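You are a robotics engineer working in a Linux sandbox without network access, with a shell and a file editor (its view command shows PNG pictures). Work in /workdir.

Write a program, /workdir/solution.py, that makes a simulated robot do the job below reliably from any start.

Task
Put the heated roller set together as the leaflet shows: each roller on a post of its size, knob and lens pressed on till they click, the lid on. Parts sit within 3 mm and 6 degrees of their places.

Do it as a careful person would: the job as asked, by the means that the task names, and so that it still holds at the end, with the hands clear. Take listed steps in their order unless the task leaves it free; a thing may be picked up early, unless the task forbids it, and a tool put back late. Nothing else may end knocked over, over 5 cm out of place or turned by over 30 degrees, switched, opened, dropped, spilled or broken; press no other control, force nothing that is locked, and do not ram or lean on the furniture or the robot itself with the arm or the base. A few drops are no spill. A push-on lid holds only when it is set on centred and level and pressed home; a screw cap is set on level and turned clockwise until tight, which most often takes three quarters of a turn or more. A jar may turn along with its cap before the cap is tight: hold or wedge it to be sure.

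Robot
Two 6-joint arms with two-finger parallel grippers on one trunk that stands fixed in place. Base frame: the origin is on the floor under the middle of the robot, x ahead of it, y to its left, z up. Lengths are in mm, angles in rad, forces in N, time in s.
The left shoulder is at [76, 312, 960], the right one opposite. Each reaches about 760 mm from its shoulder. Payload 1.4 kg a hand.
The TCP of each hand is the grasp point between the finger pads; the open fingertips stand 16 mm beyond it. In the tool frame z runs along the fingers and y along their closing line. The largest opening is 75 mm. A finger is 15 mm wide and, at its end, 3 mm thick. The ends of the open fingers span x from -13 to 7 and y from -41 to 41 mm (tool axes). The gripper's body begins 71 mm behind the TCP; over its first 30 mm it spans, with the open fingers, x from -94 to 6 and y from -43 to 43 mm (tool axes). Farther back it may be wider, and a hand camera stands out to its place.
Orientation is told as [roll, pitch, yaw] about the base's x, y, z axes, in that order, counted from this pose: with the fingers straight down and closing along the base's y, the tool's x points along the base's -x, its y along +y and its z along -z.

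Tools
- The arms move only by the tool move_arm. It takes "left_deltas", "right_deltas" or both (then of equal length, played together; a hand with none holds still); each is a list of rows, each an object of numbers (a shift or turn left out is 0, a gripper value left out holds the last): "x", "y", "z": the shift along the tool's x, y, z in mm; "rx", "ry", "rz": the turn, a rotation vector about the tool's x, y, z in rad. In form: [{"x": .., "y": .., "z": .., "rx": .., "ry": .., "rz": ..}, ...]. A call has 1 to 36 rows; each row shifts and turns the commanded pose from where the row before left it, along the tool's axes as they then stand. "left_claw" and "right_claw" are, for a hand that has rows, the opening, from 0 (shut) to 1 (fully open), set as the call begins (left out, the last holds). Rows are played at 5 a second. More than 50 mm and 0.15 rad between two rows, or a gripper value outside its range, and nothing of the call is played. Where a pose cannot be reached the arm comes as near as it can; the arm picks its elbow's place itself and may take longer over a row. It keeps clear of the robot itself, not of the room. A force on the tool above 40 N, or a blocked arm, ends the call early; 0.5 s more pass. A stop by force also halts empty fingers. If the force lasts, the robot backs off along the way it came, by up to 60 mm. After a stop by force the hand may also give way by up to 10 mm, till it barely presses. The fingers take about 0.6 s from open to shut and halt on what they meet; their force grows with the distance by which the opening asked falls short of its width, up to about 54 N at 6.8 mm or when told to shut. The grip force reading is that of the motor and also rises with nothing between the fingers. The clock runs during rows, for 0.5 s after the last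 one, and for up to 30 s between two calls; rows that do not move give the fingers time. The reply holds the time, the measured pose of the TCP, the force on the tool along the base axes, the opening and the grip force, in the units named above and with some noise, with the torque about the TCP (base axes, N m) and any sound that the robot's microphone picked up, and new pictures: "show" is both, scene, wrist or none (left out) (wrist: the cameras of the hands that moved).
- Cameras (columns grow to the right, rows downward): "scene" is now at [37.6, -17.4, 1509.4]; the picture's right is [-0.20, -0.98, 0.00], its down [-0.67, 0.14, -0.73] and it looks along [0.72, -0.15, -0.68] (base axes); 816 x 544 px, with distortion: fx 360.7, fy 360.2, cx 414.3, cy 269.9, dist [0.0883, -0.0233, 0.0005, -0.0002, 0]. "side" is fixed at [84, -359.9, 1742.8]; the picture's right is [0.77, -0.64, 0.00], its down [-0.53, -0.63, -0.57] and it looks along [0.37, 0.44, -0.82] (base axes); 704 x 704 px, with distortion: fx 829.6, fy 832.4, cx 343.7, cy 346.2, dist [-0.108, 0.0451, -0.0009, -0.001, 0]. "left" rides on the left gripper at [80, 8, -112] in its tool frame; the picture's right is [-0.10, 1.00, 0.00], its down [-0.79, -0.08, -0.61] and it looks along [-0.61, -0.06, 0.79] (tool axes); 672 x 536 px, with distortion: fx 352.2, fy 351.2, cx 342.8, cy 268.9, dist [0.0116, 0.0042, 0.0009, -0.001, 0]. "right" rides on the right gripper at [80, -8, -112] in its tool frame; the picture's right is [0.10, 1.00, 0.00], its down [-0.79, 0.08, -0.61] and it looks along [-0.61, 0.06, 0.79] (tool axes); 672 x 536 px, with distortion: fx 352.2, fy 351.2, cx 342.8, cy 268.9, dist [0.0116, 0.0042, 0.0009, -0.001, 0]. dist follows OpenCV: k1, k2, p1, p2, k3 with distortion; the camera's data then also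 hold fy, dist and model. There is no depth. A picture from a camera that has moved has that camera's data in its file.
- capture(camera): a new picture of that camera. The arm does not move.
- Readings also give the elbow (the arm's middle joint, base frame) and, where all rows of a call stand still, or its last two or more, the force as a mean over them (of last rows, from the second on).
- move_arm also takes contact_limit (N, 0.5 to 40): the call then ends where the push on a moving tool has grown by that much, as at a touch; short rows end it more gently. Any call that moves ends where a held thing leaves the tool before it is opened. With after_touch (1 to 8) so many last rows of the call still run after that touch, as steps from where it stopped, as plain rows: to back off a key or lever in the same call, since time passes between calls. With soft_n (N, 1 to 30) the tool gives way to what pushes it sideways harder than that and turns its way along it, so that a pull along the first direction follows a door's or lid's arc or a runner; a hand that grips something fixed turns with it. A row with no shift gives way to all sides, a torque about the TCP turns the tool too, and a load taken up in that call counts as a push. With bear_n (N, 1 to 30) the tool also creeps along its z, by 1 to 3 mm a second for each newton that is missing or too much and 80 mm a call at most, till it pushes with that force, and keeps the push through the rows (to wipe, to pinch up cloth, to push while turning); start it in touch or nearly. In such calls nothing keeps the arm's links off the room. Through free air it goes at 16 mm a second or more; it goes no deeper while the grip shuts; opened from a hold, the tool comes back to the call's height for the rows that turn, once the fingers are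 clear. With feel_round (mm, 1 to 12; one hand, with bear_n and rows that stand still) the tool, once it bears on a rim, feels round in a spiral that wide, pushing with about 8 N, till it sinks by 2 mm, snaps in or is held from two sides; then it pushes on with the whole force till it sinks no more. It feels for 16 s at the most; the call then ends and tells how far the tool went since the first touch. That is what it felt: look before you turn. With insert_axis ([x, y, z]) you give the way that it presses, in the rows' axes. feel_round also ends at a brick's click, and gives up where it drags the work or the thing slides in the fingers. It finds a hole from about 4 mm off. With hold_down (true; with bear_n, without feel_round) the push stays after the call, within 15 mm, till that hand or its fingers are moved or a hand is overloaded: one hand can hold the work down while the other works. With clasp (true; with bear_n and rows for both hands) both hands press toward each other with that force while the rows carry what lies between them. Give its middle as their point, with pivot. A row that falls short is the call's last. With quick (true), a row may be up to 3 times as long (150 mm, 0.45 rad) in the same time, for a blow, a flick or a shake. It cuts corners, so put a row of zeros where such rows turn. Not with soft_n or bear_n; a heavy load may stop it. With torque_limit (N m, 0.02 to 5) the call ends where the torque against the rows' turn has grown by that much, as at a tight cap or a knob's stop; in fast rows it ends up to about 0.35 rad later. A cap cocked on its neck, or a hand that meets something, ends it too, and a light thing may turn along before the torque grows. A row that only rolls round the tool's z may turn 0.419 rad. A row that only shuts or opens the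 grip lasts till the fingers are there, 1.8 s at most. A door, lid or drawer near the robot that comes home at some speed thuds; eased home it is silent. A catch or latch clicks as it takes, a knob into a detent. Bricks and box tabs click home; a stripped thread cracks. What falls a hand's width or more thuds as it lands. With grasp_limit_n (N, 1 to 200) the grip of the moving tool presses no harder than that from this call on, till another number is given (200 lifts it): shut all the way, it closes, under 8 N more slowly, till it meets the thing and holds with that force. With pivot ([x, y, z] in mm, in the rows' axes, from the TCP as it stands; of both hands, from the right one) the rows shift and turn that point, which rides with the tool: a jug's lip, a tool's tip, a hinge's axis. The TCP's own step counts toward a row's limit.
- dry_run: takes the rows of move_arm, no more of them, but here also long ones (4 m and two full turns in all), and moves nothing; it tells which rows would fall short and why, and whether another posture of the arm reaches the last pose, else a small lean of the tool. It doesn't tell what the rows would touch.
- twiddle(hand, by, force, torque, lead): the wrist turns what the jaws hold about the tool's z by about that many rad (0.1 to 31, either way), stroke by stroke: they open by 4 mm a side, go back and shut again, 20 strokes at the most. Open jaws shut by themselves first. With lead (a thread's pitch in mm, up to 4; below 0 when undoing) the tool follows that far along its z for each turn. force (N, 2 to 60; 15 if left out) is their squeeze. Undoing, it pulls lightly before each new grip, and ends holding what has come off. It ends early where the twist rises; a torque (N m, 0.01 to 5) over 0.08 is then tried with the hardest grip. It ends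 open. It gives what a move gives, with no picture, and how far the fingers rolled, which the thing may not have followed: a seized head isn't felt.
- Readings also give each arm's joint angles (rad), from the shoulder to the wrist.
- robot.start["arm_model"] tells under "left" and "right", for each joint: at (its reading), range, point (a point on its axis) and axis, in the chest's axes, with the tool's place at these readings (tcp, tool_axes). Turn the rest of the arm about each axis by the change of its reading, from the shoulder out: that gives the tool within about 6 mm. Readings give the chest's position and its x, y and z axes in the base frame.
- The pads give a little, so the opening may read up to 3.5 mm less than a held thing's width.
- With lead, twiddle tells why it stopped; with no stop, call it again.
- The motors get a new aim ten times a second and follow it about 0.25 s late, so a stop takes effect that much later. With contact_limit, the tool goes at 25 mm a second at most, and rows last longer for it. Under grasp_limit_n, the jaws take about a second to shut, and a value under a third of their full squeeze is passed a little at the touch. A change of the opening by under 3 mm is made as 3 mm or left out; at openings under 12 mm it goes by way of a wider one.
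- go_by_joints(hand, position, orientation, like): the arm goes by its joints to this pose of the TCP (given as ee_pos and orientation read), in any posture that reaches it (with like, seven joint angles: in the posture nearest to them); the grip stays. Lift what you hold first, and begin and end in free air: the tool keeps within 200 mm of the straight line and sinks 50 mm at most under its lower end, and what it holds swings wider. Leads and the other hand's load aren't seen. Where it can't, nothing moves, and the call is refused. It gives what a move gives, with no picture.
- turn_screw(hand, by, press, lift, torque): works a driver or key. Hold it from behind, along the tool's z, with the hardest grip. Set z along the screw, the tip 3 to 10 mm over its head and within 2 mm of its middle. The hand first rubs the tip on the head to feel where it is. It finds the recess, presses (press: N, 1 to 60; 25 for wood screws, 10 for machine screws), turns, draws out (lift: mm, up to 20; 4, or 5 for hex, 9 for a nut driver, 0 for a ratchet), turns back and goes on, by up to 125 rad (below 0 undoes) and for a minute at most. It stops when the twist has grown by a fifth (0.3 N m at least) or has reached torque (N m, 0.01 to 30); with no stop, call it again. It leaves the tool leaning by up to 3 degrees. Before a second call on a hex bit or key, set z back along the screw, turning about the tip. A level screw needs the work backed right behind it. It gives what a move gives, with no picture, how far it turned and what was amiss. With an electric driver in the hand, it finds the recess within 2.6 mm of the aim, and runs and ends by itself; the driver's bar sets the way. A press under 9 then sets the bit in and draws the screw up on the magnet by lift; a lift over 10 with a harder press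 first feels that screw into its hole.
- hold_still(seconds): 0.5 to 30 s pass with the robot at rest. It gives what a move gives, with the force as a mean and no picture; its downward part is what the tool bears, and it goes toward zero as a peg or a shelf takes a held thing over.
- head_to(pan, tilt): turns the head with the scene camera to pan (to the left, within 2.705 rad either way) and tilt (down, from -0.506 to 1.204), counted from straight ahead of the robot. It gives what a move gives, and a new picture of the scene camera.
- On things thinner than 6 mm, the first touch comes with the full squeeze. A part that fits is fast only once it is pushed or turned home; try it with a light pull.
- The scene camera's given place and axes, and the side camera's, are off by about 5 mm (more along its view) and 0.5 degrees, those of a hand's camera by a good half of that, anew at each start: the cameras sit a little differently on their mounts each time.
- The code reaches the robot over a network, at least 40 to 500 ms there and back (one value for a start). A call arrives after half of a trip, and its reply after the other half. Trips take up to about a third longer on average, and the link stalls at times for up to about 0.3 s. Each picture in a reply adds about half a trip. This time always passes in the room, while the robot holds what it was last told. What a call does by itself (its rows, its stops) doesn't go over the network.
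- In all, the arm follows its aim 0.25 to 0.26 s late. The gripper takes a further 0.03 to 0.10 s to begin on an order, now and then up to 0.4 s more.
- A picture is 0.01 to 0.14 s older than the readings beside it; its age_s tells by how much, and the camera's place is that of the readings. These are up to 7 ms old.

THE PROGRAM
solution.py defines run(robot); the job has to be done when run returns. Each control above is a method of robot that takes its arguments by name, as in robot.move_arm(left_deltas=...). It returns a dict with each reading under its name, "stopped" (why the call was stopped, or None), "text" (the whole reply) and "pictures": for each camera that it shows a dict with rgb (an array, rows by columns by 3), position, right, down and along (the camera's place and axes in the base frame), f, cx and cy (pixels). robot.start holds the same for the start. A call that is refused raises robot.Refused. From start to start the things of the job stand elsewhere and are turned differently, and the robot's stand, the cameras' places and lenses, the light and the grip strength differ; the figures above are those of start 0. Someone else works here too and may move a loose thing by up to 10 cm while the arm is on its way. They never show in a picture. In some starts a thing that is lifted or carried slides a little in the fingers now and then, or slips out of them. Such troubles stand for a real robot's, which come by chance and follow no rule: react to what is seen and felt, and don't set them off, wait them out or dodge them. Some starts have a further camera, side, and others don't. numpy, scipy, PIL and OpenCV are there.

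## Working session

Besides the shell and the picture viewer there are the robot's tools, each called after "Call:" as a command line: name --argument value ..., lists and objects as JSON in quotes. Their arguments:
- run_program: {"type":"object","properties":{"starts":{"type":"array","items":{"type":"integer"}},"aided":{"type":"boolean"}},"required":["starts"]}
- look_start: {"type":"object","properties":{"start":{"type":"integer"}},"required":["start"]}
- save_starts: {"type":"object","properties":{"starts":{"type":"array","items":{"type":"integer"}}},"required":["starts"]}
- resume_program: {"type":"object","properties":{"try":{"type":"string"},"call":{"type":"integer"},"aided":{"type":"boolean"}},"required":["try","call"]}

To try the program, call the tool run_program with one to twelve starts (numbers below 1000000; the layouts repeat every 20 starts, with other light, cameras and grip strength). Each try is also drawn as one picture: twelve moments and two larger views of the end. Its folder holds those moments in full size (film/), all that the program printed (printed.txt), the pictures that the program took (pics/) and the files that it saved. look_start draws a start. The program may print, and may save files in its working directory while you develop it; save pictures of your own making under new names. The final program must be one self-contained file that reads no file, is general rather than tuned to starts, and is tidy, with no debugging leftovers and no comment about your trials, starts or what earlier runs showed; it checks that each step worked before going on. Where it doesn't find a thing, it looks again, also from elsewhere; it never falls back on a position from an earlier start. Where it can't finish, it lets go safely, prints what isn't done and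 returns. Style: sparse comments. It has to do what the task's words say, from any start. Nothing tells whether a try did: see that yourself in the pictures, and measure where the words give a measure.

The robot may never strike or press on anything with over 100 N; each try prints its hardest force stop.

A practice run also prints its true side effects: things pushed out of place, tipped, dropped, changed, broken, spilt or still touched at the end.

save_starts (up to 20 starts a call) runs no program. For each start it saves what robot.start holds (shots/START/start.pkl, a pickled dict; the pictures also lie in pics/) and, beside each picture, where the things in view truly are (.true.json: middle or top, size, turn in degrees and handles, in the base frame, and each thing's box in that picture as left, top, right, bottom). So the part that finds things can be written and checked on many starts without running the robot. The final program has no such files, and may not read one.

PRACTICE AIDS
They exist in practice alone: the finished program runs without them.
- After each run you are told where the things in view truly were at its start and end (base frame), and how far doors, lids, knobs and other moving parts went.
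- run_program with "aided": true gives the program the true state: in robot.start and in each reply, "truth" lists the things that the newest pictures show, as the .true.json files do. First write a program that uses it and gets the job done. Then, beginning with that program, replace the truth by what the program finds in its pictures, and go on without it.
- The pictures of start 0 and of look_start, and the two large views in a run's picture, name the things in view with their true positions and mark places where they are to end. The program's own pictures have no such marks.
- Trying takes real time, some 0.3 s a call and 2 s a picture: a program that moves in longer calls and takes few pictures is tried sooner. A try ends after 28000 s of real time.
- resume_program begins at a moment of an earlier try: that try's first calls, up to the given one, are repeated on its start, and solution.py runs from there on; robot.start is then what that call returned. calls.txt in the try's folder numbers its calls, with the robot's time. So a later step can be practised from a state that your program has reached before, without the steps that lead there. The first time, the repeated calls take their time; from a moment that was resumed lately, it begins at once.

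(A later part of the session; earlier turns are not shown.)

```bash
cd /workdir; ls -la --time-style=full-iso runs/011_start3/{solution.py,log.txt,film.png} runs/011_start0/{solution.py,log.txt,film.png}; grep -c look runs/011_start*/log.txt; cut -c1-230 runs/011_start3/log.txt
```

```text
-rw-r--r-- 1 agent agent 1226926 1970-01-01 00:00:00.000000000 +0000 runs/011_start0/film.png
-rw-r--r-- 1 agent agent   28644 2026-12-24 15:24:12.177852795 +0000 runs/011_start0/log.txt
-rw-r--r-- 1 agent agent   63460 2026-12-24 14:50:12.741770914 +0000 runs/011_start0/solution.py
-rw-r--r-- 1 agent agent 1260753 1970-01-01 00:00:00.000000000 +0000 runs/011_start3/film.png
-rw-r--r-- 1 agent agent   25738 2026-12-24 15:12:56.889852795 +0000 runs/011_start3/log.txt
-rw-r--r-- 1 agent agent   63460 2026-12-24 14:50:14.136813995 +0000 runs/011_start3/solution.py
runs/011_start0/log.txt:188
runs/011_start3/log.txt:139
    look #6 r [-1.1 -1.   4.1] [ 0.2  0.4 -1.3] hea:102/0.7 lar:40/0.9 lar:45/0.9 med:48/0.9 med:44/1.0 sma:48/1.0 sma:49/0.9 pin:47/1.0 len:12/1.0 kno:23/1.0 lid:153/0.9
found [('lar', [499.0, 264.0, 745.0]), ('lar', [500.0, 193.0, 745.0]), ('med', [503.0, 61.0, 745.0]), ('med', [502.0, 125.0, 746.0]), ('sma', [505.0, -39.0, 745.0]), ('sma', [507.0, -97.0, 746.0]), ('pin', [508.0, -191.0, 745.0]),
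plan large roller left 0.7 [44.  -6.5 -7. ] False
    look #9 l [ 2.6  5.1 -8. ] [-3.6 -2.1  1.9] hea:127/0.8 lar:98/1.0 lar:101/1.0 med:76/1.0 lid:53/0.9
    look #11 l [ 2.   5.7 -7.1] [-3.7 -2.3  2.1] hea:98/0.7 lar:130/1.0 lar:113/1.0 med:77/1.0 lid:53/0.9
    align [ 1.9 -0.5  0. ] 0.0 2.0264431324339967
    look #13 l [ 1.8  5.4 -7.3] [-3.7 -2.2  2.1] hea:18/0.2 lar:142/0.9 lar:113/0.9 med:82/0.9 lid:50/0.9
    grasp miss [ 0.1 -0.9  1.4]
    opening 36.2
    look #16 l [ 2.9  5.5 -7.3] [-3.7 -2.3  2.1] hea:44/0.4 lar:129/0.9 lar:112/1.0 med:82/1.0 lid:53/0.9 | err [-1.1  0.6  0.2] tilt 1/0.6
    look #18 l [ 3.2  6.8 -6.6] [-3.6 -2.3  2.1] hea:12/0.9 lar:129/0.8 | err [-1.7  0.1  0.2] tilt 0/0.5
    look #20 l [ 2.9  6.9 -6.6] [-3.7 -2.3  2.1] hea:60/1.0 lar:129/0.9 | err [-1.4  0.4  0.3] tilt 1/0.4
    align [-1.6  0.4 -0. ] 0.0 -0.6320001867878773
    look #22 l [ 3.3  7.  -6.3] [-3.7 -2.3  2.1] hea:68/0.9 lar:129/0.9 | err [-1.4  0.1  0.2] tilt 1/1.2
    align [-3.   0.1 -0. ] 0.0 -8.668687457577334
    look #24 l [ 3.3  6.9 -6. ] [-3.7 -2.3  2.1] hea:70/0.9 lar:129/0.9 | err [-1.7  0.6  0.6] tilt 1/1.0
    align [-2.2 -0.4 -0. ] 0.0 -8.306569431738467
    look #26 l [ 3.3  6.5 -6.1] [-3.6 -2.3  2. ] hea:65/0.9 lar:129/0.9 | err [-1.2  0.3  0.2] tilt 1/0.7
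    align [-0.6 -0.7 -0. ] 0.0 -10.72540738079465
    look #30 l [ 2.1  4.4 -6.5] [-3.5 -2.4  2. ] hea:74/0.9 lar:97/0.8 | err [-1.4  0.2 -0.4] tilt 0/0.4
    down [-0.6  0.2  0.5] [ 0.4 -0. ] [0.5 0.1 6. ]
    look #34 l [ 4.   4.9 -5.6] [-3.5 -2.2  2.1] hea:43/0.9 lar:110/1.0
    seated? [-0.2 -0.1  0.9] [-0.  0.] -1.7 (np.int64(110), np.float64(0.9727272727272728))
plan large roller left 0.2 [ 32.  -15.5  -7.8] False
    look #36 l [ 1.9  4.3 -4.7] [-3.5 -2.5  2.1] hea:124/0.9 lar:11/1.0 lar:115/0.9 med:75/1.0 med:90/0.9 sma:24/0.9 kno:9/1.0 lid:109/1.0
    look #38 l [ 2.1  2.5 -4.2] [-3.6 -2.5  2.3] hea:107/0.9 lar:4/1.0 lar:125/1.0 med:78/1.0 med:95/1.0 sma:24/0.9 kno:8/0.9 lid:75/1.0
    align [-0.6 -0.7 -0. ] 0.0 -1.4893588578080426
    look #40 l [ 1.7  2.3 -4.1] [-3.6 -2.5  2.4] hea:77/0.7 lar:142/1.0 med:82/1.0 med:76/0.9 sma:19/1.0 kno:7/1.0 lid:41/1.0
    grasp miss [ 1.  -1.4  0.2]
    opening 35.6
    look #43 l [ 2.7  2.4 -3.6] [-3.5 -2.4  2.4] hea:84/0.8 lar:16/0.9 lar:128/1.0 med:79/1.0 med:99/1.0 sma:22/1.0 kno:8/1.0 lid:84/1.0 | err [-1.1  0.7 -0.3] tilt 1/0.7
    look #45 l [ 3.2  3.4 -3.7] [-3.6 -2.5  2.3] hea:105/0.9 lar:28/0.9 lar:128/0.9 lid:50/0.8 | err [-0.7  0.5  0.3] tilt 0/0.4
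    look #47 l [ 2.9  5.4 -4. ] [-3.6 -2.5  2.1] hea:119/0.9 lar:22/0.9 lar:127/0.8 lid:47/0.7 | err [-1.   0.2  0.3] tilt 1/0.6
    align [-1.4  1.  -0. ] 0.0 -1.5686943446692112
    look #49 l [ 2.7  6.4 -4.3] [-3.7 -2.5  2. ] hea:115/0.9 lar:23/0.9 lar:126/0.8 lid:46/0.7 | err [-1.3 -0.2  0.6] tilt 1/0.7
    align [-0.6  0.5 -0. ] 0.0 -4.2615567055884185
    look #53 l [ 2.   5.4 -4.8] [-3.6 -2.6  1.9] hea:110/0.9 lar:35/0.9 lar:126/1.0 lid:25/0.9 | err [-1.1  0.1  0.8] tilt 0/0.2
    down [-1.2 -0.   0.7] [0.2 0.2] [ 1.  -0.2  5.1]
    look #57 l [ 3.3  5.1 -3.6] [-3.6 -2.4  2. ] hea:81/0.9 lar:62/1.0 lar:120/0.9 lid:45/0.9
    seated? [-0.9 -0.   0.6] [0.1 0.1] 5.7 (np.int64(120), np.float64(0.9416666666666667))
plan medium roller left 1.1 [ 48.  -30.3  -1.5] False
    look #59 l [-0.9  2.1 -4.4] [-3.6 -2.4  2.4] hea:59/0.8 med:88/1.0 med:53/0.9 sma:74/1.0 sma:65/0.9 pin:44/0.9 kno:9/1.0 lid:134/1.0
    look #61 l [-1.3  0.9 -4.4] [-3.6 -2.4  2.6] hea:43/0.7 med:119/1.0 med:85/1.0 sma:76/0.9 sma:65/0.8 pin:46/1.0 len:3/0.0 kno:8/1.0 lid:115/1.0
    align [-1.8 -3.3  0. ] 0.0 0.8847763369225277
    look #63 l [-1.6  1.  -4.4] [-3.6 -2.4  2.7] hea:14/0.4 med:128/0.9 med:155/0.9 sma:78/0.8 sma:67/0.7 pin:43/0.8 len:4/0.5 kno:8/0.9 lid:89/1.0
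    grasp miss [0.  0.  0.3]
    opening 29.2
    look #66 l [ 0.1  1.  -3.9] [-3.6 -2.2  2.7] hea:39/0.8 med:114/0.8 med:94/1.0 sma:76/0.9 sma:65/0.9 pin:46/1.0 len:6/0.7 kno:7/1.0 lid:90/1.0 | err [-0.7  0.6 -0. ] tilt 0/0.5
    look #68 l [ 0.7  3.1 -6.9] [-3.  -3.   2.2] lar:58/0.9 med:114/0.7 | err [-1.8  0.3  0.5] tilt 1/1.0
    look #70 l [ 1.5  5.6 -6.3] [-3.2 -3.   2.1] hea:5/0.8 lar:73/1.0 lar:8/1.0 med:114/0.8 | err [-1.9  0.4  0.6] tilt 0/0.3
    align [1.2 3.3 0. ] 0.0 2.6971116416842733
    look #72 l [ 0.8  6.2 -6.5] [-3.3 -3.   2. ] hea:5/0.8 lar:73/0.9 lar:8/1.0 med:114/0.8 | err [-1.7  0.5  0.8] tilt 1/0.8
    align [0.2 0.1 0. ] 0.0 2.8942558152949687
    look #76 l [-0.9  5.1 -6.8] [-3.2 -3.1  1.9] hea:52/1.0 lar:91/0.4 lar:135/0.8 med:83/0.7 | err [-1.4  0.   0.7] tilt 0/0.3
    down [-0.5  0.1  0.6] [ 0.3 -0.1] [-2.2  0.9  5.5]
    look #80 l [ 1.3  5.3 -5.9] [-3.2 -2.9  2. ] hea:25/1.0 lar:84/0.6 lar:55/0.9 med:99/1.0
    seated? [0.2 0.  0.8] [-0.4  0.1] 28.1 (np.int64(99), np.float64(0.9696969696969697))
plan medium roller left 0.5 [ 36.  -23.6  -2.9] False
    look #82 l [ 0.2  3.5 -4.3] [-3.8 -2.7  2.3] hea:96/0.9 lar:42/0.7 lar:76/0.8 med:56/0.8 med:106/1.0 sma:64/0.8 sma:45/0.9 pin:15/1.0 len:6/1.0 lid:123/0.9
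    look #84 l [ 0.2  1.5 -3.5] [-3.6 -2.6  2.6] hea:88/0.9 lar:41/0.6 lar:62/0.7 med:44/0.9 med:114/1.0 sma:65/0.8 sma:44/0.8 pin:20/0.8 len:1/1.0 lid:109/0.9
    align [-0.8 -3.1 -0. ] 0.0 -0.37613501522685056
    look #86 l [ 0.   1.5 -3.6] [-3.6 -2.6  2.6] hea:32/0.8 lar:21/0.5 lar:49/0.4 med:19/1.0 med:126/1.0 sma:66/0.7 sma:43/0.7 pin:12/0.7 lid:62/0.8
    grasp miss [-0.6 -0.5 -0.2]
    opening 29.0
    look #89 l [ 1.1  1.4 -3. ] [-3.6 -2.4  2.7] hea:73/0.9 lar:41/0.6 lar:66/0.7 med:56/0.7 med:108/0.9 sma:65/0.8 sma:44/0.8 pin:11/1.0 lid:96/0.9 | err [-0.3  0.6  0.5] tilt 1/0.5
    look #91 l [ 1.5  2.2 -4.5] [-3.  -3.   2.2] hea:39/0.9 lar:60/0.7 lar:71/0.9 med:15/0.9 med:108/0.9 lid:55/0.9 | err [-1.2  0.7  0.1] tilt 1/1.1
    look #93 l [ 1.4  5.3 -3.7] [-3.2 -3.1  1.9] hea:71/1.0 lar:62/0.6 lar:94/0.9 med:108/0.9 lid:54/0.9 | err [-1.8  0.1  0.4] tilt 0/0.2
    align [0.2 4.  0. ] 0.0 0.49503763255052036
    look #95 l [ 1.   6.1 -4.1] [-3.4 -3.1  1.8] hea:69/1.0 lar:63/0.6 lar:96/1.0 med:7/1.0 med:108/0.8 lid:58/0.9 | err [-0.8  0.4 -0.2] tilt 1/0.8
    align [ 0.3 -0.  -0. ] 0.0 -1.1045011955405926
    look #99 l [ 0.2  5.1 -4.8] [-3.2 -3.2  1.8] hea:89/0.9 lar:38/0.4 lar:138/0.8 med:33/0.9 med:108/1.0 lid:37/0.9 | err [-0.7  0.6  0.7] tilt 0/0.3
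    down [-0.9 -0.4  0.6] [ 0.3 -0.2] [-2.   0.8  4.6]
    look #103 l [ 1.9  5.1 -3.3] [-3.3 -2.9  2. ] hea:52/0.9 lar:62/0.6 lar:120/0.9 med:48/1.0 med:110/0.9 lid:57/0.9
    seated? [-0.8 -0.5  0.7] [0.  0.1] 18.6 (np.int64(110), np.float64(0.9363636363636364))
plan small roller left 1.4 [ 52.  -39.2  -5.5] False
    look #105 l [-1.4  3.1 -2.6] [-3.8 -2.4  2.6] sma:73/0.8 sma:85/1.0 pin:56/1.0 kno:21/0.9 lid:211/0.9
    look #107 l [-0.7  0.6 -1.8] [-3.6 -2.4  2.8] sma:111/0.9 sma:88/0.9 pin:57/0.9 kno:22/1.0 lid:200/0.9
    align [-0.7 -3.3  0. ] 0.0 1.6275659031018677
    look #109 l [-1.2  0.6 -2.1] [-3.5 -2.4  2.9] sma:122/0.7 sma:59/1.0 pin:57/0.9 kno:17/0.3 lid:171/0.7
    grasp miss [ 0.5 -0.8  1.7]
    opening 23.2
    look #112 l [ 0.5  0.2 -0.9] [-3.5 -2.2  3. ] sma:106/0.7 sma:89/0.8 pin:57/0.9 kno:14/0.9 lid:160/0.8 | err [-2.2  1.  -0. ] tilt 0/0.2
    look #114 l [ 1.2  2.6 -6.1] [-3.1 -3.2  2.4] lar:45/0.8 med:49/0.9 sma:105/0.7 lid:26/0.9 | err [-1.5  1.1 -0.5] tilt 1/0.9
    look #116 l [ 1.7  5.6 -5. ] [-3.2 -3.1  2.1] lar:57/0.7 med:66/1.0 sma:105/0.7 lid:30/0.9 | err [-1.7  0.9  0.1] tilt 1/0.3
    align [1.1 4.  0. ] 0.0 1.1971561810667026
    look #118 l [ 1.2  6.2 -5.1] [-3.4 -3.1  2.1] lar:53/0.7 med:66/1.0 sma:105/0.7 lid:31/0.9 | err [-2.   0.7  0.2] tilt 1/0.6
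    align [0.7 1.5 0. ] 0.0 1.3013469333753847
    look #120 l [ 1.4  5.8 -4.5] [-3.4 -3.1  2.1] lar:53/0.7 med:66/1.0 sma:105/0.7 lid:33/0.9 | err [-1.6  0.5  0.1] tilt 1/1.1
    align [ 0.1 -1.9  0. ] 0.0 1.1739052814564275
    look #122 l [ 1.5  5.2 -4.4] [-3.3 -3.1  2.1] lar:53/0.7 med:66/1.0 sma:107/0.7 lid:35/0.9 | err [-1.6  0.4 -0.1] tilt 1/1.1
    align [ 0.1 -2.1  0. ] 0.0 1.0200482493688696
    look #124 l [ 2.   5.6 -4.3] [-3.3 -3.1  2.1] lar:61/0.7 med:67/1.0 med:16/1.0 sma:107/0.7 lid:37/0.9 | err [-1.6  0.1  0.3] tilt 2/1.6
    align [-3.5  0.9 -0. ] 0.0 -1.609013779119664
    look #126 l [ 1.9  5.5 -4.4] [-3.3 -3.   2.1] lar:56/0.7 med:68/1.0 med:14/1.0 sma:107/0.7 lid:36/0.9 | err [-2.   0.8 -0.4] tilt 2/1.4
    align [-2.7  0.6 -0. ] 0.0 -1.245047864313733
    look #128 l [ 2.   5.4 -4.5] [-3.2 -3.   2.1] lar:52/0.8 med:64/1.0 sma:107/0.7 lid:32/1.0 | err [-1.8  0.5 -0.4] tilt 1/0.6
    align [ 2.  -0.8  0. ] 0.0 1.7112163361546209
    look #130 l [ 1.7  5.7 -4.4] [-3.3 -3.1  2.1] lar:54/0.7 med:66/1.0 sma:106/0.7 lid:34/0.9 | err [-1.3  0.7  0.3] tilt 1/0.9
    align [ 0.3 -0.5  0. ] 0.0 0.36780391913055155
    look #134 l [ 0.3  5.5 -4.5] [-3.2 -3.1  1.9] hea:4/0.5 lar:50/0.1 lar:6/0.0 med:77/0.4 med:152/0.6 sma:79/0.6 lid:33/0.9 | err [-1.5  0.1 -0.7] tilt 1/0.4
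    down [-0.7  0.1  0.2] [0.4 0. ] [-2.5  1.1  5. ]
    look #138 l [ 2.8  5.2 -3.8] [-3.3 -2.9  2.1] lar:51/0.8 med:75/1.0 med:67/0.9 sma:93/1.0 lid:41/0.9
    seated? [-0.2  0.1  0.8] [-0.4  0.1] 34.1 (np.int64(93), np.float64(0.956989247311828))
plan small roller left 0.5 [ 36.  -43.5  -7.2] False
    look #140 l [0.2 1.3 2.9] [-3.7 -2.4  2.9] sma:67/0.9 pin:67/1.0 len:23/1.0 kno:20/1.0 lid:179/0.9
    look #142 l [0.9 0.6 3.7] [-3.7 -2.3  3.1] sma:106/1.0 pin:56/0.9 len:14/1.0 kno:14/1.0 lid:168/0.9
    align [ 0.4 -1.6 -0. ] 0.0 -5.682094321813338
    look #144 l [-0.6  0.9  2.6] [-3.7 -2.5  3.1] sma:115/1.0 pin:52/0.9 len:10/1.0 kno:18/0.9 lid:129/0.9
    grasp miss [ 2.  -2.4  2.9]
    look #146 l [0.4 1.  3.5] [-3.6 -2.4  3.1] sma:116/1.0 pin:52/1.0 len:8/1.0 kno:19/1.0 lid:121/0.9
    grasp miss [ 2.  -2.8  1.2]
    look #148 l [0.3 0.4 3.8] [-3.4 -2.4  3.1] sma:113/1.0 pin:50/1.0 len:10/1.0 kno:18/0.8 lid:120/0.9
    grasp miss [-0.4  0.3 -1.8]
    opening 22.8
    look #151 l [0.4 0.3 3.7] [-3.6 -2.4  3. ] sma:92/1.0 pin:68/0.9 len:5/1.0 kno:16/1.0 lid:166/0.9 | err [-1.2  0.9  0.1] tilt 0/0.2
    look #153 l [ 1.6  3.8 -2.2] [-3.  -3.3  2.3] hea:17/0.9 lar:62/0.6 lar:61/0.7 med:47/0.9 med:74/1.0 sma:19/0.9 sma:92/0.9 lid:100/0.9 | err [-1.5  0.3  0.3] tilt 1/1.2
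    look #155 l [ 1.9  6.  -1.6] [-3.  -3.3  2.2] hea:24/1.0 lar:61/0.7 lar:68/0.7 med:48/1.0 med:85/0.9 sma:29/0.9 sma:92/0.8 lid:106/0.9 | err [-1.5  0.5  0.6] tilt 0/0.8
    align [3.8 1.2 0. ] 0.0 3.693359039345978
    look #157 l [ 1.   6.2 -2. ] [-3.2 -3.3  2.1] hea:22/1.0 lar:60/0.7 lar:77/0.6 med:47/0.9 med:91/0.9 sma:26/1.0 sma:93/0.8 lid:120/0.9 | err [-1.6  1.1  0.8] tilt 1/1.0
    align [-0.8 -0.4  0. ] 0.0 1.8652255257877641
    look #161 l [ 0.6  4.7 -2.9] [-3.  -3.3  2.2] hea:23/0.8 lar:50/0.8 lar:110/0.7 med:17/1.0 med:126/0.9 sma:23/0.8 sma:93/1.0 lid:100/0.9 | err [-1.8  1.1  0.1] tilt 1/0.5
    down [-1.1  0.   1. ] [0.5 0.1] [-3.3  1.3  3.7]
    look #165 l [ 1.9  5.1 -1.6] [-3.1 -3.1  2.2] lar:60/0.7 lar:82/0.6 med:45/1.0 med:104/0.9 sma:54/1.0 sma:97/0.9 lid:111/0.9
    seated? [-0.8 -0.   1.1] [-0.2  0.2] 33.2 (np.int64(97), np.float64(0.9175257731958762))
plan pin cup left 1.8 [ 52.  -49.3 -50.1] False
    look #167 l [0.4 1.9 1. ] [-3.6 -2.6  2.9] pin:68/1.0 len:31/0.9 kno:17/1.0 lid:120/0.7
    look #169 l [2.1 0.8 2.7] [-3.3 -2.4  3. ] pin:105/0.7 len:33/0.9 kno:48/0.7 lid:125/0.8
    align [ 1.9 -2.6 -0. ] 0.0 -0.4526173731222798
    look #171 l [0.1 1.3 1.1] [-3.1 -2.5  3. ] pin:113/0.8 len:33/0.9 kno:66/0.5 lid:77/0.7
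    grasp miss [ 3.6 -4.4 13.5]
    look #173 l [0.2 1.6 0.9] [-3.  -2.5  3. ] pin:112/0.8 len:33/0.9 kno:67/0.4 lid:66/0.8
    grasp miss [ 2.  -2.5  3.9]
    look #175 l [2.  2.9 1.1] [-2.9 -2.5  3. ] pin:111/0.7 len:33/0.7 kno:67/0.5 lid:68/0.9
    grasp miss [ 3.8 -1.1  5.2]
    opening 36.0
    look #178 l [2.3 3.3 1.6] [-2.9 -2.4  2.9] pin:89/0.9 len:33/0.9 kno:52/0.7 lid:126/0.8 | err [-0.5  0.1  0.2] tilt 1/1.7
    look #180 l [ 3.   3.2 -1.7] [-3.8 -0.9  3.2] med:43/1.0 med:85/1.0 sma:54/0.9 sma:98/1.0 pin:48/0.5 len:15/0.7 kno:18/0.9 lid:176/0.6 | err [-0.4  0.2 -0.4] tilt 1/1.8
    look #182 l [3.4 2.  0.1] [-3.7 -0.8  3.3] hea:8/0.5 med:22/0.7 med:127/1.0 sma:34/0.0 sma:141/0.9 pin:9/0.6 len:14/0.8 kno:28/1.0 lid:163/0.7 | err [-0.6 -0.2 -0. ] tilt 1/0.4
    align [ 1.6 -2.3  0. ] 0.0 4.783862046577269
    look #184 l [3.3 1.6 0.3] [-3.7 -0.8  3.3] hea:17/0.6 med:24/0.5 med:129/0.9 sma:32/0.0 sma:150/0.8 pin:28/0.9 len:14/0.8 kno:28/0.9 lid:156/0.7 | err [-0.6 -0.  -0.7] tilt 0/0.7
    align [-1.9  0.1  0. ] 0.0 0.11476053284991394
    look #186 l [3.2 1.5 0.4] [-3.7 -0.8  3.2] hea:17/0.6 med:25/0.6 med:130/1.0 sma:32/0.0 sma:150/0.8 len:14/0.9 kno:28/0.9 lid:159/0.8 | err [-0.4 -0.2 -0.5] tilt 0/0.5
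    align [0.5 1.  0. ] 0.0 0.2857906516341018
    look #188 l [3.6 2.  0.2] [-3.8 -0.8  3.2] hea:18/0.6 med:25/0.4 med:131/0.9 sma:32/0.0 sma:152/0.7 len:14/1.0 kno:28/0.9 lid:157/0.8 | err [-0.5 -0.2 -0.2] tilt 0/0.5
    align [ 0.4  1.  -0. ] 0.0 -0.40938598683737837
    look #190 l [3.4 1.8 0.3] [-3.7 -0.8  3.3] hea:20/0.6 med:23/0.3 med:132/0.9 sma:32/0.0 sma:152/0.7 pin:26/0.8 len:14/1.0 kno:28/0.9 lid:156/0.8 | err [-0.3 -0.4 -0.5] tilt 0/0.3
    align [-0.4 -0.3 -0. ] 0.0 -0.6565604710134494
    look #194 l [ 2.6  2.  -0.2] [-3.6 -0.9  3.2] hea:28/0.7 med:110/1.0 sma:182/1.0 pin:17/0.8 len:13/1.0 kno:28/1.0 lid:147/1.0 | err [-0.1 -0.3  0.1] tilt 0/0.1
    down [-0.1 -0.4 -0.1] [-0.1  0.1] [ 1.6 -0.4  4.8]
    look #198 l [5.2 2.7 0.4] [-3.7 -0.7  3.2] med:33/1.0 med:39/1.0 sma:61/1.0 sma:82/1.0 pin:18/1.0 len:15/1.0 kno:20/1.0 lid:192/0.8
    seated? [ 0.5 -1.   0. ] [-0.2  0.6] -2.1 (np.int64(18), np.float64(1.0))
plan lens right 4.7 [20.  13.4 38.5] (array([497.4,  23.8, 742.5]), -10)
    look #201 r [-3.2  3.   7.5] [-0.1  0.6 -0.9] sma:2/1.0 pin:11/0.4 len:37/0.7 kno:53/0.8 lid:111/0.9
    look #203 r [-3.7  5.2  7. ] [-0.2  0.5 -1.1] sma:1/1.0 pin:10/0.5 len:40/0.8 kno:56/0.8 lid:96/0.8
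    align [1.6 2.  0. ] 0.0 2.361449313874459
    look #205 r [-4.3  5.5  7. ] [-0.2  0.6 -1.1] pin:8/0.6 len:42/0.8 kno:59/0.8 lid:91/0.8
    grasp miss [0.2 0.3 1. ]
    opening 12.4
    look #208 r [-3.   5.4  8.4] [-0.3  0.7 -1.3] pin:11/0.4 len:22/0.7 kno:56/0.8 lid:104/0.9 | err [-1.5 -1.7  0.9] tilt 1/1.5
    look #210 r [ 2.1 -2.5  7. ] [-0.   0.8 -1.7] len:23/0.5 lid:97/0.7 | err [-2.1 -3.2  0.4] tilt 0/0.3
    look #213 r [ 1.6 -2.6  6.8] [ 0.   0.8 -1.6] len:23/0.5 lid:84/0.8 | err [-2.3 -3.3  0.7] tilt 1/0.4
    down [ 1.3 -5.3  1. ] [0.2 0.3] [0.8 0.4 4.6]
    look #217 r [ 3.2 -1.5  8.5] [ 0.   1.  -1.5] hea:19/0.9 sma:12/0.9 len:37/0.7 lid:93/0.8
plan lens left 2.2 [ 16.  -34.5  -7.9] False
    look #220 l [-0.3  3.3  3.7] [-4.1 -2.7  2.2] hea:19/0.7 pin:23/0.5 len:37/0.8 kno:9/1.0 lid:22/1.0
    look #222 l [-1.   1.1  4. ] [-4.1 -2.7  2.5] hea:19/0.7 pin:21/0.5 len:41/0.7 lid:22/1.0
    align [ 1.8 -3.1  0. ] 0.0 4.038122488064914
    look #224 l [-1.4  1.2  3.9] [-4.  -2.7  2.5] hea:19/0.6 pin:20/0.5 len:44/0.8 lid:18/1.0
    grasp miss [ 2.9 -0.7  3.5]
    look #226 l [-1.2  2.8  4. ] [-4.  -2.7  2.3] hea:19/0.6 pin:19/0.5 len:44/0.8 lid:11/1.0
    grasp miss [ 1.3 -0.2 -1. ]
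    opening 12.4
     took slide_loads 131 143
    look #229 l [-0.6  3.1  5.1] [-3.8 -2.6  2.4] hea:19/0.6 pin:19/0.6 len:28/0.9 kno:14/1.0 lid:13/0.9 | err [-6.3  4.5  6.7] tilt 0/2.4
    look #231 l [3.4 4.  3.1] [-3.3 -2.8  2.1] hea:59/0.9 lar:6/1.0 med:44/1.0 sma:53/1.0 pin:17/0.9 len:28/0.5 lid:33/0.9 | err [-7.7  1.2  5.8] tilt 1/1.7
    look #233 l [3.1 5.1 2.1] [-3.3 -2.8  2. ] hea:61/1.0 lar:6/0.0 med:43/1.0 sma:52/1.0 pin:18/0.8 len:29/0.6 lid:24/0.8 | err [-7.2  1.7  5.9] tilt 2/1.5
    align [3.  2.7 0. ] 0.0 14.520661525665332
    look #235 l [3.3 6.1 2.5] [-3.5 -2.8  1.9] hea:52/0.9 med:31/1.0 sma:46/1.0 pin:18/0.8 len:29/0.6 lid:32/0.8 | err [-7.5  1.7  6.4] tilt 3/0.8
    align [-2.5  1.5  0. ] 0.0 7.989412192822897
    look #237 l [3.4 6.2 2.5] [-3.6 -2.8  1.9] hea:52/0.9 med:31/1.0 sma:47/1.0 pin:18/0.9 len:29/0.7 lid:32/0.8 | err [-7.5  1.6  6.6] tilt 3/1.2
    align [-2.5  1.3  0. ] 0.0 8.168849783435007
    look #239 l [3.3 6.3 2.4] [-3.6 -2.8  1.9] hea:52/0.9 med:29/0.9 sma:45/1.0 pin:18/0.8 len:29/0.7 lid:32/0.8 | err [-8.   1.5  7.4] tilt 3/1.5
    align [-2.9  1.3  0. ] 0.0 7.958530463050693
    look #241 l [3.1 6.2 2.3] [-3.7 -2.8  1.9] hea:52/1.0 med:29/1.0 sma:44/1.0 pin:18/0.8 len:30/0.7 lid:32/0.9 | err [-7.3  1.6  7. ] tilt 3/1.6
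    align [-3.2  1.3  0. ] 0.0 7.57211110074104
    look #243 l [3.2 6.2 2.3] [-3.7 -2.8  1.9] hea:52/0.9 med:29/1.0 sma:44/1.0 pin:18/0.8 len:30/0.7 lid:32/0.9 | err [-7.4  1.7  7. ] tilt 3/1.8
    align [-3.2  1.3  0. ] 0.0 7.579894858429952
    look #245 l [3.3 6.3 2.4] [-3.7 -2.8  1.9] hea:51/0.9 med:28/1.0 sma:43/1.0 pin:18/0.8 len:30/0.7 lid:32/0.8 | err [-6.9  1.8  7.3] tilt 4/2.0
    align [-3.8  1.4  0. ] 0.0 6.927598079083282
    look #247 l [3.3 6.3 2.4] [-3.7 -2.8  1.8] hea:51/0.9 med:29/1.0 sma:42/1.0 pin:18/0.7 len:31/0.7 lid:30/0.9 | err [-6.9  1.7  7.3] tilt 4/2.2
    align [-3.7  1.4  0. ] 0.0 6.916214008294105
Trying again: the left hand could not be lined up.
    look #249 l [3.8 2.7 0.6] [-3.4 -2.9  2.2] hea:24/0.8 len:30/0.7 lid:13/1.0 | err [-8.3  2.9  8. ] tilt 5/0.3
    look #252 l [3.2 3.4 0.7] [-3.3 -2.9  2.2] hea:19/0.8 len:30/0.6 | err [-7.7  2.3  7.7] tilt 5/0.5
    down [ 0.9 -3.9  8. ] [-0.4  0.3] [ 1.1 -0.3  5.5]
    look #256 l [4.4 4.4 2.4] [-3.2 -2.8  2.1] hea:52/0.9 lar:19/1.0 len:35/0.7 lid:19/1.0
plan lens left 2.3 [20.  -7.1 -8. ] False
    look #258 l [4.2 3.5 0.5] [-3.3 -2.8  2.5] hea:51/0.9 lar:4/1.0 lar:34/1.0 med:4/1.0 len:38/0.7 lid:42/1.0
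    look #260 l [ 3.4  2.8 -0.1] [-3.1 -3.   2.5] hea:53/0.8 len:41/0.7 lid:27/1.0
    align [-0.7 -1.3 -0. ] 0.0 -1.9205317477832295
    look #262 l [ 3.2  2.5 -0.5] [-3.  -2.9  2.6] hea:29/0.6 len:43/0.9 lid:16/1.0
    grasp miss [-0.  -0.1 -0.6]
    opening 12.0
    look #265 l [4.1 3.2 0.3] [-3.  -2.8  2.6] hea:35/0.9 lar:3/1.0 len:17/0.6 lid:33/1.0 | err [-1.4  0.4  0.8] tilt 0/0.9
    look #267 l [ 3.6  6.1 -0.4] [-3.5 -3.1  2.1] hea:59/1.0 lar:5/1.0 med:41/1.0 sma:56/1.0 pin:16/0.8 len:17/0.5 lid:39/0.9 | err [-2.2  0.3  0.4] tilt 1/0.2
    look #269 l [ 3.6  5.8 -0.7] [-3.6 -3.   2. ] hea:55/1.0 med:32/1.0 sma:50/1.0 pin:17/0.6 len:17/0.9 lid:32/1.0 | err [-1.8  0.7  0.9] tilt 1/0.2
    align [ 1.3 -0.3  0. ] 0.0 3.5362107915960905
    look #271 l [ 3.3  5.7 -0.9] [-3.6 -2.9  2. ] hea:51/1.0 med:27/1.0 sma:48/1.0 pin:17/0.6 len:17/0.8 lid:33/1.0 | err [-1.8  0.1  1.6] tilt 1/0.3
    align [ 0.2 -0.9  0. ] 0.0 1.1747047097513814
    look #275 l [ 3.2  4.8 -1.4] [-3.4 -2.9  2.1] hea:40/1.0 lar:6/1.0 med:22/1.0 sma:39/1.0 pin:17/0.6 len:8/0.9 lid:31/1.0 | err [-2.3  1.   1.3] tilt 1/0.5
    down [-2.4  0.   2.9] [ 0.5 -0.1] [1.5 0.5 4.6]
    press 20 [ 0.3 -0.2 20.1] 
    press 26 [-1.9 -0.2 24.9] 
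   #278 STOPPED stopped in row 6 (left hand): the arm was blocked (hand on something outside); the commanded pose is now the measured one
    press 32 [-1.5 -0.4 29.8] 
   #280 heard snap
    look #282 l [4.5 3.6 0.8] [-3.4 -2.7  2.3] hea:48/1.0 lar:63/1.0 med:3/1.0 med:10/1.0 sma:33/1.0 pin:9/1.0 len:23/1.0 lid:46/1.0
    seated? [-1.7  1.2  1.2] [ 0.5 -1.6] 51.6 (np.int64(23), np.float64(0.9565217391304348))
plan lens left 2.3 [20.  -7.9 -8. ] False
    look #284 l [3.8 5.1 0.6] [-3.3 -2.9  2.1] hea:47/0.9 lar:1/1.0 lar:97/0.9 med:2/1.0 med:16/1.0 sma:40/1.0 pin:14/0.8 len:22/0.9 lid:44/0.9
    look #286 l [4.3 5.5 0.6] [-3.3 -2.8  2.1] hea:49/0.9 lar:1/1.0 lar:84/0.8 med:2/1.0 med:16/0.9 sma:38/1.0 pin:14/1.0 len:23/1.0 lid:41/0.9
    align [-1.   1.5  0. ] 0.0 0.9985637147181023
    look #288 l [ 3.6  5.6 -0.5] [-3.4 -2.9  2.1] hea:53/0.9 lar:55/0.9 med:2/1.0 sma:20/1.0 pin:10/1.0 len:24/0.9 lid:29/1.0
    grasp miss [-2.   1.3 -5.9]
    look #290 l [4.2 6.2 0.4] [-3.4 -2.8  2.1] hea:53/0.9 lar:55/0.8 med:2/1.0 sma:19/1.0 pin:10/1.0 len:24/1.0 lid:28/1.0
    grasp miss [-2.   0.9 -5.6]
    look #292 l [4.4 6.1 0.7] [-3.4 -2.7  2.1] hea:53/0.9 lar:39/1.0 med:2/1.0 sma:18/1.0 pin:7/1.0 len:23/0.9 lid:29/1.0
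    grasp miss [-3.  -0.6 -5.2]
   #293 heard pop
    opening 12.4
   #294 heard snap
     took move_heater 137 169
    look #295 l [4.6 6.1 2.3] [-3.5 -2.9  2.2] hea:33/0.4 lar:7/0.9 med:15/0.9 sma:33/1.0 pin:12/0.9 len:9/1.0 lid:33/1.0 | err [-4.3  2.6 -0.1] tilt 2/3.6
     took turn_camera 84 157
    look #297 l [-4.6 13.6 -0.5] [-3.2 -2.8  4.8] hea:31/0.6 lar:7/1.0 med:8/1.0 sma:26/1.0 pin:3/0.7 len:8/0.9 lid:43/0.9 | err [-4.9  0.2  2.2] tilt 2/3.9
    look #299 l [-6.5 15.3  2.4] [-2.8 -2.8  4.9] hea:38/0.7 lar:8/1.0 med:13/0.9 sma:35/1.0 pin:12/0.8 len:8/0.8 lid:36/0.8 | err [-2.9 -0.9  1. ] tilt 1/1.6
    align [-2.7  0.4 -0. ] 0.0 -9.408056417854482
    look #301 l [-6.7 15.3  2.9] [-2.6 -2.8  5. ] hea:38/0.8 lar:6/1.0 med:14/1.0 sma:35/1.0 pin:13/0.8 len:9/0.8 lid:36/0.7 | err [-2.5 -0.7  0.8] tilt 1/1.3
    align [-2.2  0.6 -0. ] 0.0 -9.554573220311681
    look #303 l [-7.  16.1  3.1] [-2.5 -2.8  5. ] hea:38/1.0 lar:6/1.0 med:14/1.0 sma:35/1.0 pin:13/0.8 len:9/0.6 lid:37/0.9 | err [-2.1 -0.7  0.6] tilt 1/1.2
    align [-1.8  0.5 -0. ] 0.0 -9.79788734577096
    look #305 l [-7.  16.2  3.3] [-2.5 -2.8  5.1] hea:38/1.0 lar:6/1.0 med:14/1.0 sma:35/1.0 pin:13/0.8 len:9/0.7 lid:37/0.9 | err [-2.1 -0.6  0.7] tilt 1/1.1
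    align [-1.8  0.6 -0. ] 0.0 -9.660191652655953
    look #307 l [-6.9 15.7  3.5] [-2.5 -2.7  5.1] hea:37/1.0 lar:6/1.0 med:14/1.0 sma:35/1.0 pin:13/0.8 len:9/0.7 lid:37/1.0 | err [-2.  -0.4  0.6] tilt 1/1.0
    align [-1.7  0.8 -0. ] 0.0 -9.816102018975585
    look #309 l [-6.8 15.7  3.6] [-2.5 -2.7  5.1] hea:38/1.0 lar:6/1.0 med:14/1.0 sma:35/1.0 pin:13/0.8 len:9/0.8 lid:37/1.0 | err [-2.  -0.6  0.6] tilt 1/1.0
    align [-1.7  0.7 -0. ] 0.0 -9.767035362807974
    look #311 l [-6.8 15.7  3.6] [-2.5 -2.7  5.1] hea:38/1.0 lar:6/1.0 med:14/0.9 sma:35/1.0 pin:13/0.8 len:9/0.8 lid:37/1.0 | err [-2.  -0.6  0.6] tilt 1/0.9
    align [-1.7  0.7 -0. ] 0.0 -9.762849185351797
    look #313 l [-6.8 16.2  3.5] [-2.5 -2.7  5.1] hea:38/1.0 lar:6/1.0 med:14/1.0 sma:35/1.0 pin:13/0.8 len:9/0.7 lid:37/1.0 | err [-2.  -0.7  0.7] tilt 1/0.9
    align [-1.7  0.5 -0. ] 0.0 -9.739674335397467
     took slide_loads 178 192
    look #317 l [-8.  13.6  2.1] [-2.1 -2.9  5.1] hea:37/1.0 lar:7/1.0 med:16/1.0 sma:36/1.0 pin:14/0.7 len:9/0.6 lid:35/0.9 | err [-2.3 -0.6  0.8] tilt 1/0.2
    down [-1.8  0.7  1.4] [0.  0.2] [ 2.5 -0.7  6.3]
    press 20 [-1.1 -1.1 19.8] 
    press 26 [-3.3 -1.  25.6] 
   #320 STOPPED stopped in row 6 (left hand): the arm was blocked; the commanded pose is now the measured one
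    press 32 [-1.6 -1.2 30.6] 
    look #324 l [-6.6 13.6  3.4] [-2.2 -2.9  5.1] hea:46/1.0 lar:3/0.7 lar:74/1.0 med:10/1.0 med:18/1.0 sma:41/1.0 pin:16/0.8 len:23/1.0 lid:64/0.8
    seated? [-1.9  0.4  2. ] [-0.4  1.6] 48.4 (np.int64(23), np.float64(1.0))
plan lens left 2.2 [16.  -8.7 -8.7] False
    look #326 l [-7.8 15.3  2.8] [-2.3 -3.2  4.7] hea:48/0.9 lar:1/1.0 lar:105/0.9 med:4/1.0 med:18/1.0 sma:40/1.0 pin:13/0.9 len:26/0.8 lid:46/0.7
    look #328 l [-7.7 15.3  2.7] [-2.4 -3.2  4.7] hea:48/1.0 lar:60/0.9 med:4/1.0 med:8/1.0 sma:32/1.0 pin:6/1.0 len:25/0.9 lid:45/0.8
    align [1.  1.4 0. ] 0.0 0.7113428164453808
    look #330 l [-8.1 15.7  2.5] [-2.6 -3.2  4.7] hea:51/1.0 lar:41/0.9 med:4/1.0 sma:18/1.0 pin:1/1.0 len:29/0.9 lid:26/1.0
    grasp miss [ 1.9 -1.1  0.8]
    opening 12.4
   #332 heard pop
    look #333 l [-8.  17.2  3.6] [-2.6 -3.1  5.1] hea:58/0.7 lar:29/1.0 med:31/1.0 sma:49/1.0 pin:14/0.9 len:25/0.7 lid:50/0.8 | err [-2.8  0.3  1.3] tilt 0/1.0
    look #335 l [-8.6 16.5  2.3] [-2.2 -3.3  5.1] hea:59/0.9 lar:31/1.0 med:30/1.0 sma:50/1.0 pin:15/0.8 len:24/0.6 lid:48/0.6 | err [-2.6  0.7  1.5] tilt 1/0.6
    look #337 l [-8.  16.2  3.1] [-2.2 -3.2  5.2] hea:51/0.8 lar:8/1.0 med:23/1.0 sma:41/1.0 pin:14/0.9 len:25/0.7 lid:37/0.9 | err [-3.2  0.8  1.3] tilt 1/0.3
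    align [-0.8 -1.  -0. ] 0.0 -0.07346338622653548
    look #339 l [-8.1 16.4  3.2] [-2.2 -3.2  5.1] hea:52/0.9 lar:9/0.9 med:24/0.9 sma:43/1.0 pin:14/0.9 len:24/0.8 lid:35/0.9 | err [-3.6  0.3  1.8] tilt 2/0.1
    align [ 0.9 -0.5  0. ] 0.0 0.4033255605413615
    look #343 l [-8.2 13.4  3.7] [-2.1 -3.3  5.4] hea:52/0.8 lar:8/1.0 med:23/1.0 sma:41/1.0 pin:15/0.7 len:24/0.5 lid:36/1.0 | err [-3.1  0.5  1.5] tilt 2/1.0
    down [ 2.5 -0.6  8.1] [-0.5  0.8] [ 1.9 -1.1  7.2]
    press 20 [ 0.2 -1.1 20.9] 
    press 26 [-1.6 -0.8 25. ] 
   #346 STOPPED stopped in row 6 (left hand): the arm was blocked; the commanded pose is now the measured one
    press 32 [-1.2 -1.5 31.1] 
    look #350 l [-7.1 13.5  5.4] [-2.2 -3.1  5.3] hea:47/0.9 lar:12/0.8 lar:77/1.0 med:12/0.9 med:25/1.0 sma:46/1.0 pin:16/0.9 len:36/0.1 lid:64/0.7
    seated? [ 3.1 -1.1  8.9] [-1.  1.] 48.1 (np.int64(36), np.float64(0.05555555555555555))
plan lens left 2.2 [16.  -8.9 -8.8] False
    look #352 l [-8.5 15.3  3.7] [-2.4 -3.3  4.9] hea:47/1.0 lar:5/0.6 lar:80/0.9 med:10/1.0 med:22/1.0 sma:45/1.0 pin:17/0.9 len:36/0.1 lid:62/0.7
Trying again: the lens is not where it was.
Stopped: the lens could not be put in its place.
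Not done: lens, knob, lid.
calls 353 clock 751.2 real 1361 cpu 218
```

```bash
cd /workdir; grep -v '^    look' runs/011_start0/log.txt | cut -c1-150 | sed -e 's/np.int64//;s/np.float64//' | awk '/plan pin cup/{p=1} p||/plan|Trying|took/' | head -120
```

```text
     took turn_camera 261 602
plan large roller left 0.7 [44. -7. -7.] False
plan large roller left 0.2 [ 32.  -15.8  -8. ] False
Trying again: the large roller is not where it was.
plan large roller left 0.2 [32.  -8.2 -8.1] False
plan medium roller left 1.1 [ 48.  -30.3  -1.7] False
plan medium roller left 0.3 [ 32.  -23.7  -3.1] False
     took slide_loads 310 325
     took dropped_home 340 399
plan small roller left 1.1 [ 48.  -39.1  -5.6] False
plan small roller left 0.5 [ 36.  -43.3  -7.3] False
plan pin cup left 1.8 [ 52.  -49.1 -50.2] False
    align [2.9 1.8 0. ] 0.0 3.8946849626671565
    grasp miss [ 3.6 -0.1  4.5]
    grasp miss [ 0.7  0.8 -1.4]
    opening 36.5
    align [3.3 2.6 0. ] 0.0 3.144536827271054
    align [0.1 0.1 0. ] 0.0 3.646365338953501
    down [-1.2  0.2  0.3] [0.7 0.2] [ 0.5 -0.   2.3]
    seated? [-1.  -1.   1.8] [0.6 0.4] -2.8 ((3), (0.0))
plan pin cup left 1.7 [ 44.  -30.4 -30.3] False
    align [ 2.6  0.9 -0. ] 0.0 -1.471798455836506
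    grasp miss [ 3.  -0.7  6.6]
    grasp miss [ 1.4 -0.4  2.4]
    grasp miss [ 0.1 -1.  -1.4]
    opening 36.9
    align [-0.8 -2.8  0. ] 0.0 1.7725355905832885
    align [-0.1  0.3  0. ] 0.0 0.8629232618592368
    down [0.6 0.1 0.1] [-0.1 -0. ] [-0.5 -0.1  5.3]
    seated? [ 1.3 -0.2  0.3] [-0.7  0. ] -2.1 ((34), (0.8235294117647058))
plan lens right 4.7 [24.  12.8 39. ] (array([504.1,  35.4, 750.9]), -9)
    align [1.  0.3 0. ] 0.0 1.7989598407835956
    grasp miss [-0.2  0.7  0.9]
    opening 12.5
    down [-5.   3.5  3. ] [0.7 0.5] [-0.9 -0.6  4.2]
plan lens left 2.2 [ 16.  -32.4  -8.2] False
    align [-3.2 -3.8  0. ] 0.0 1.4635889439805396
    grasp miss [ 4.7 -1.9  3. ]
Trying again: the lens is not where it was.
plan lens left 2.3 [ 20.  -32.3  -8.3] False
    align [-0.8  2.6 -0. ] 0.0 -2.557055282482793
    grasp miss [ 2.3  1.  -3. ]
    grasp miss [-0.2  0.3 -3.2]
Trying again: the lens is not where it was.
plan lens left 2.2 [ 16.  -32.3  -8.3] False
    align [ 0.1 -0.3 -0. ] 0.0 -0.8095012134151602
     took turn_camera 2 21
    grasp miss [ 3.6 -1.6  4. ]
    grasp miss [-1.2  1.  -1.3]
    opening 12.5
     took move_heater 6 18
    align [-15.    2.2   0. ] 0.0 3.7974360054156477
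    align [-8.8  1.1  0. ] 0.0 5.074301880282746
    align [-1.8 -0.   0. ] 0.0 2.8680925881560597
    align [-1.9 -0.4  0. ] 0.0 2.4767600209345346
    align [-0.7 -0.3  0. ] 0.0 2.3799643022881583
    down [-1.5  0.4  2.3] [0.1 0.1] [-2.2  0.7  4.2]
   #291 heard snap
    press 20 [ 1.2  0.  19.7] snap
    seated? [-1.1  0.7  1.8] [ 1.  -0.5] 24.8 ((23), (1.0))
plan knob left 2.3 [ 48.  -42.7 -22.1] False
    align [-0.9 -0.4 -0. ] 0.0 -0.3053087086261712
    grasp miss [ 0.5 -2.6  4.6]
    grasp miss [ 0.6 -2.2  3.4]
    grasp miss [ 0.  -1.1 -2.2]
    opening 24.7
    align [-1.5  3.4 -0. ] 0.0 -3.753129551113261
    align [ 0.8 -0.6 -0. ] 0.0 -1.6331059291071597
    down [-1.9  0.9  3. ] [1.1 0.4] [ 1.4 -0.5  1.3]
   #319 STOPPED stopped in row 17 (left hand): the arm was blocked (hand on something outside); the commanded pose is now the measured one
    press 20 [-3.6  0.8 19.1] 
   #320 STOPPED stopped in row 26 (left hand): the arm was blocked (hand on something outside); the commanded pose is now the measured one
    press 26 [-6.1  2.4 24.7] 
   #321 STOPPED stopped in row 30 (left hand): the arm was blocked (hand on something outside); the commanded pose is now the measured one
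    press 32 [-0.4  1.   1.7] 
   #323 heard snap
    seated? [-1.4  0.7  0.6] [-2.8  1.4] 19.5 ((41), (0.5853658536585366))
plan knob left 1.2 [ 24.  -22.4 -22.4] False
    align [-1.   0.8  0. ] 0.0 5.395383211893773
Trying again: the knob is not where it was.
     took turn_camera 157 253
Trying again: the knob was not found.
     took turn_camera 185 310
     took turn_camera 3 192
Trying again: the knob was not found.
     took turn_camera 161 287
     took turn_camera 0 158
Trying again: the knob was not found.
     took turn_camera 171 304
Trying again: the knob was not found.
Stopped: the knob could not be put in its place.
Not done: knob, lid.
calls 501 clock 1400.7 real 2038 cpu 274
```

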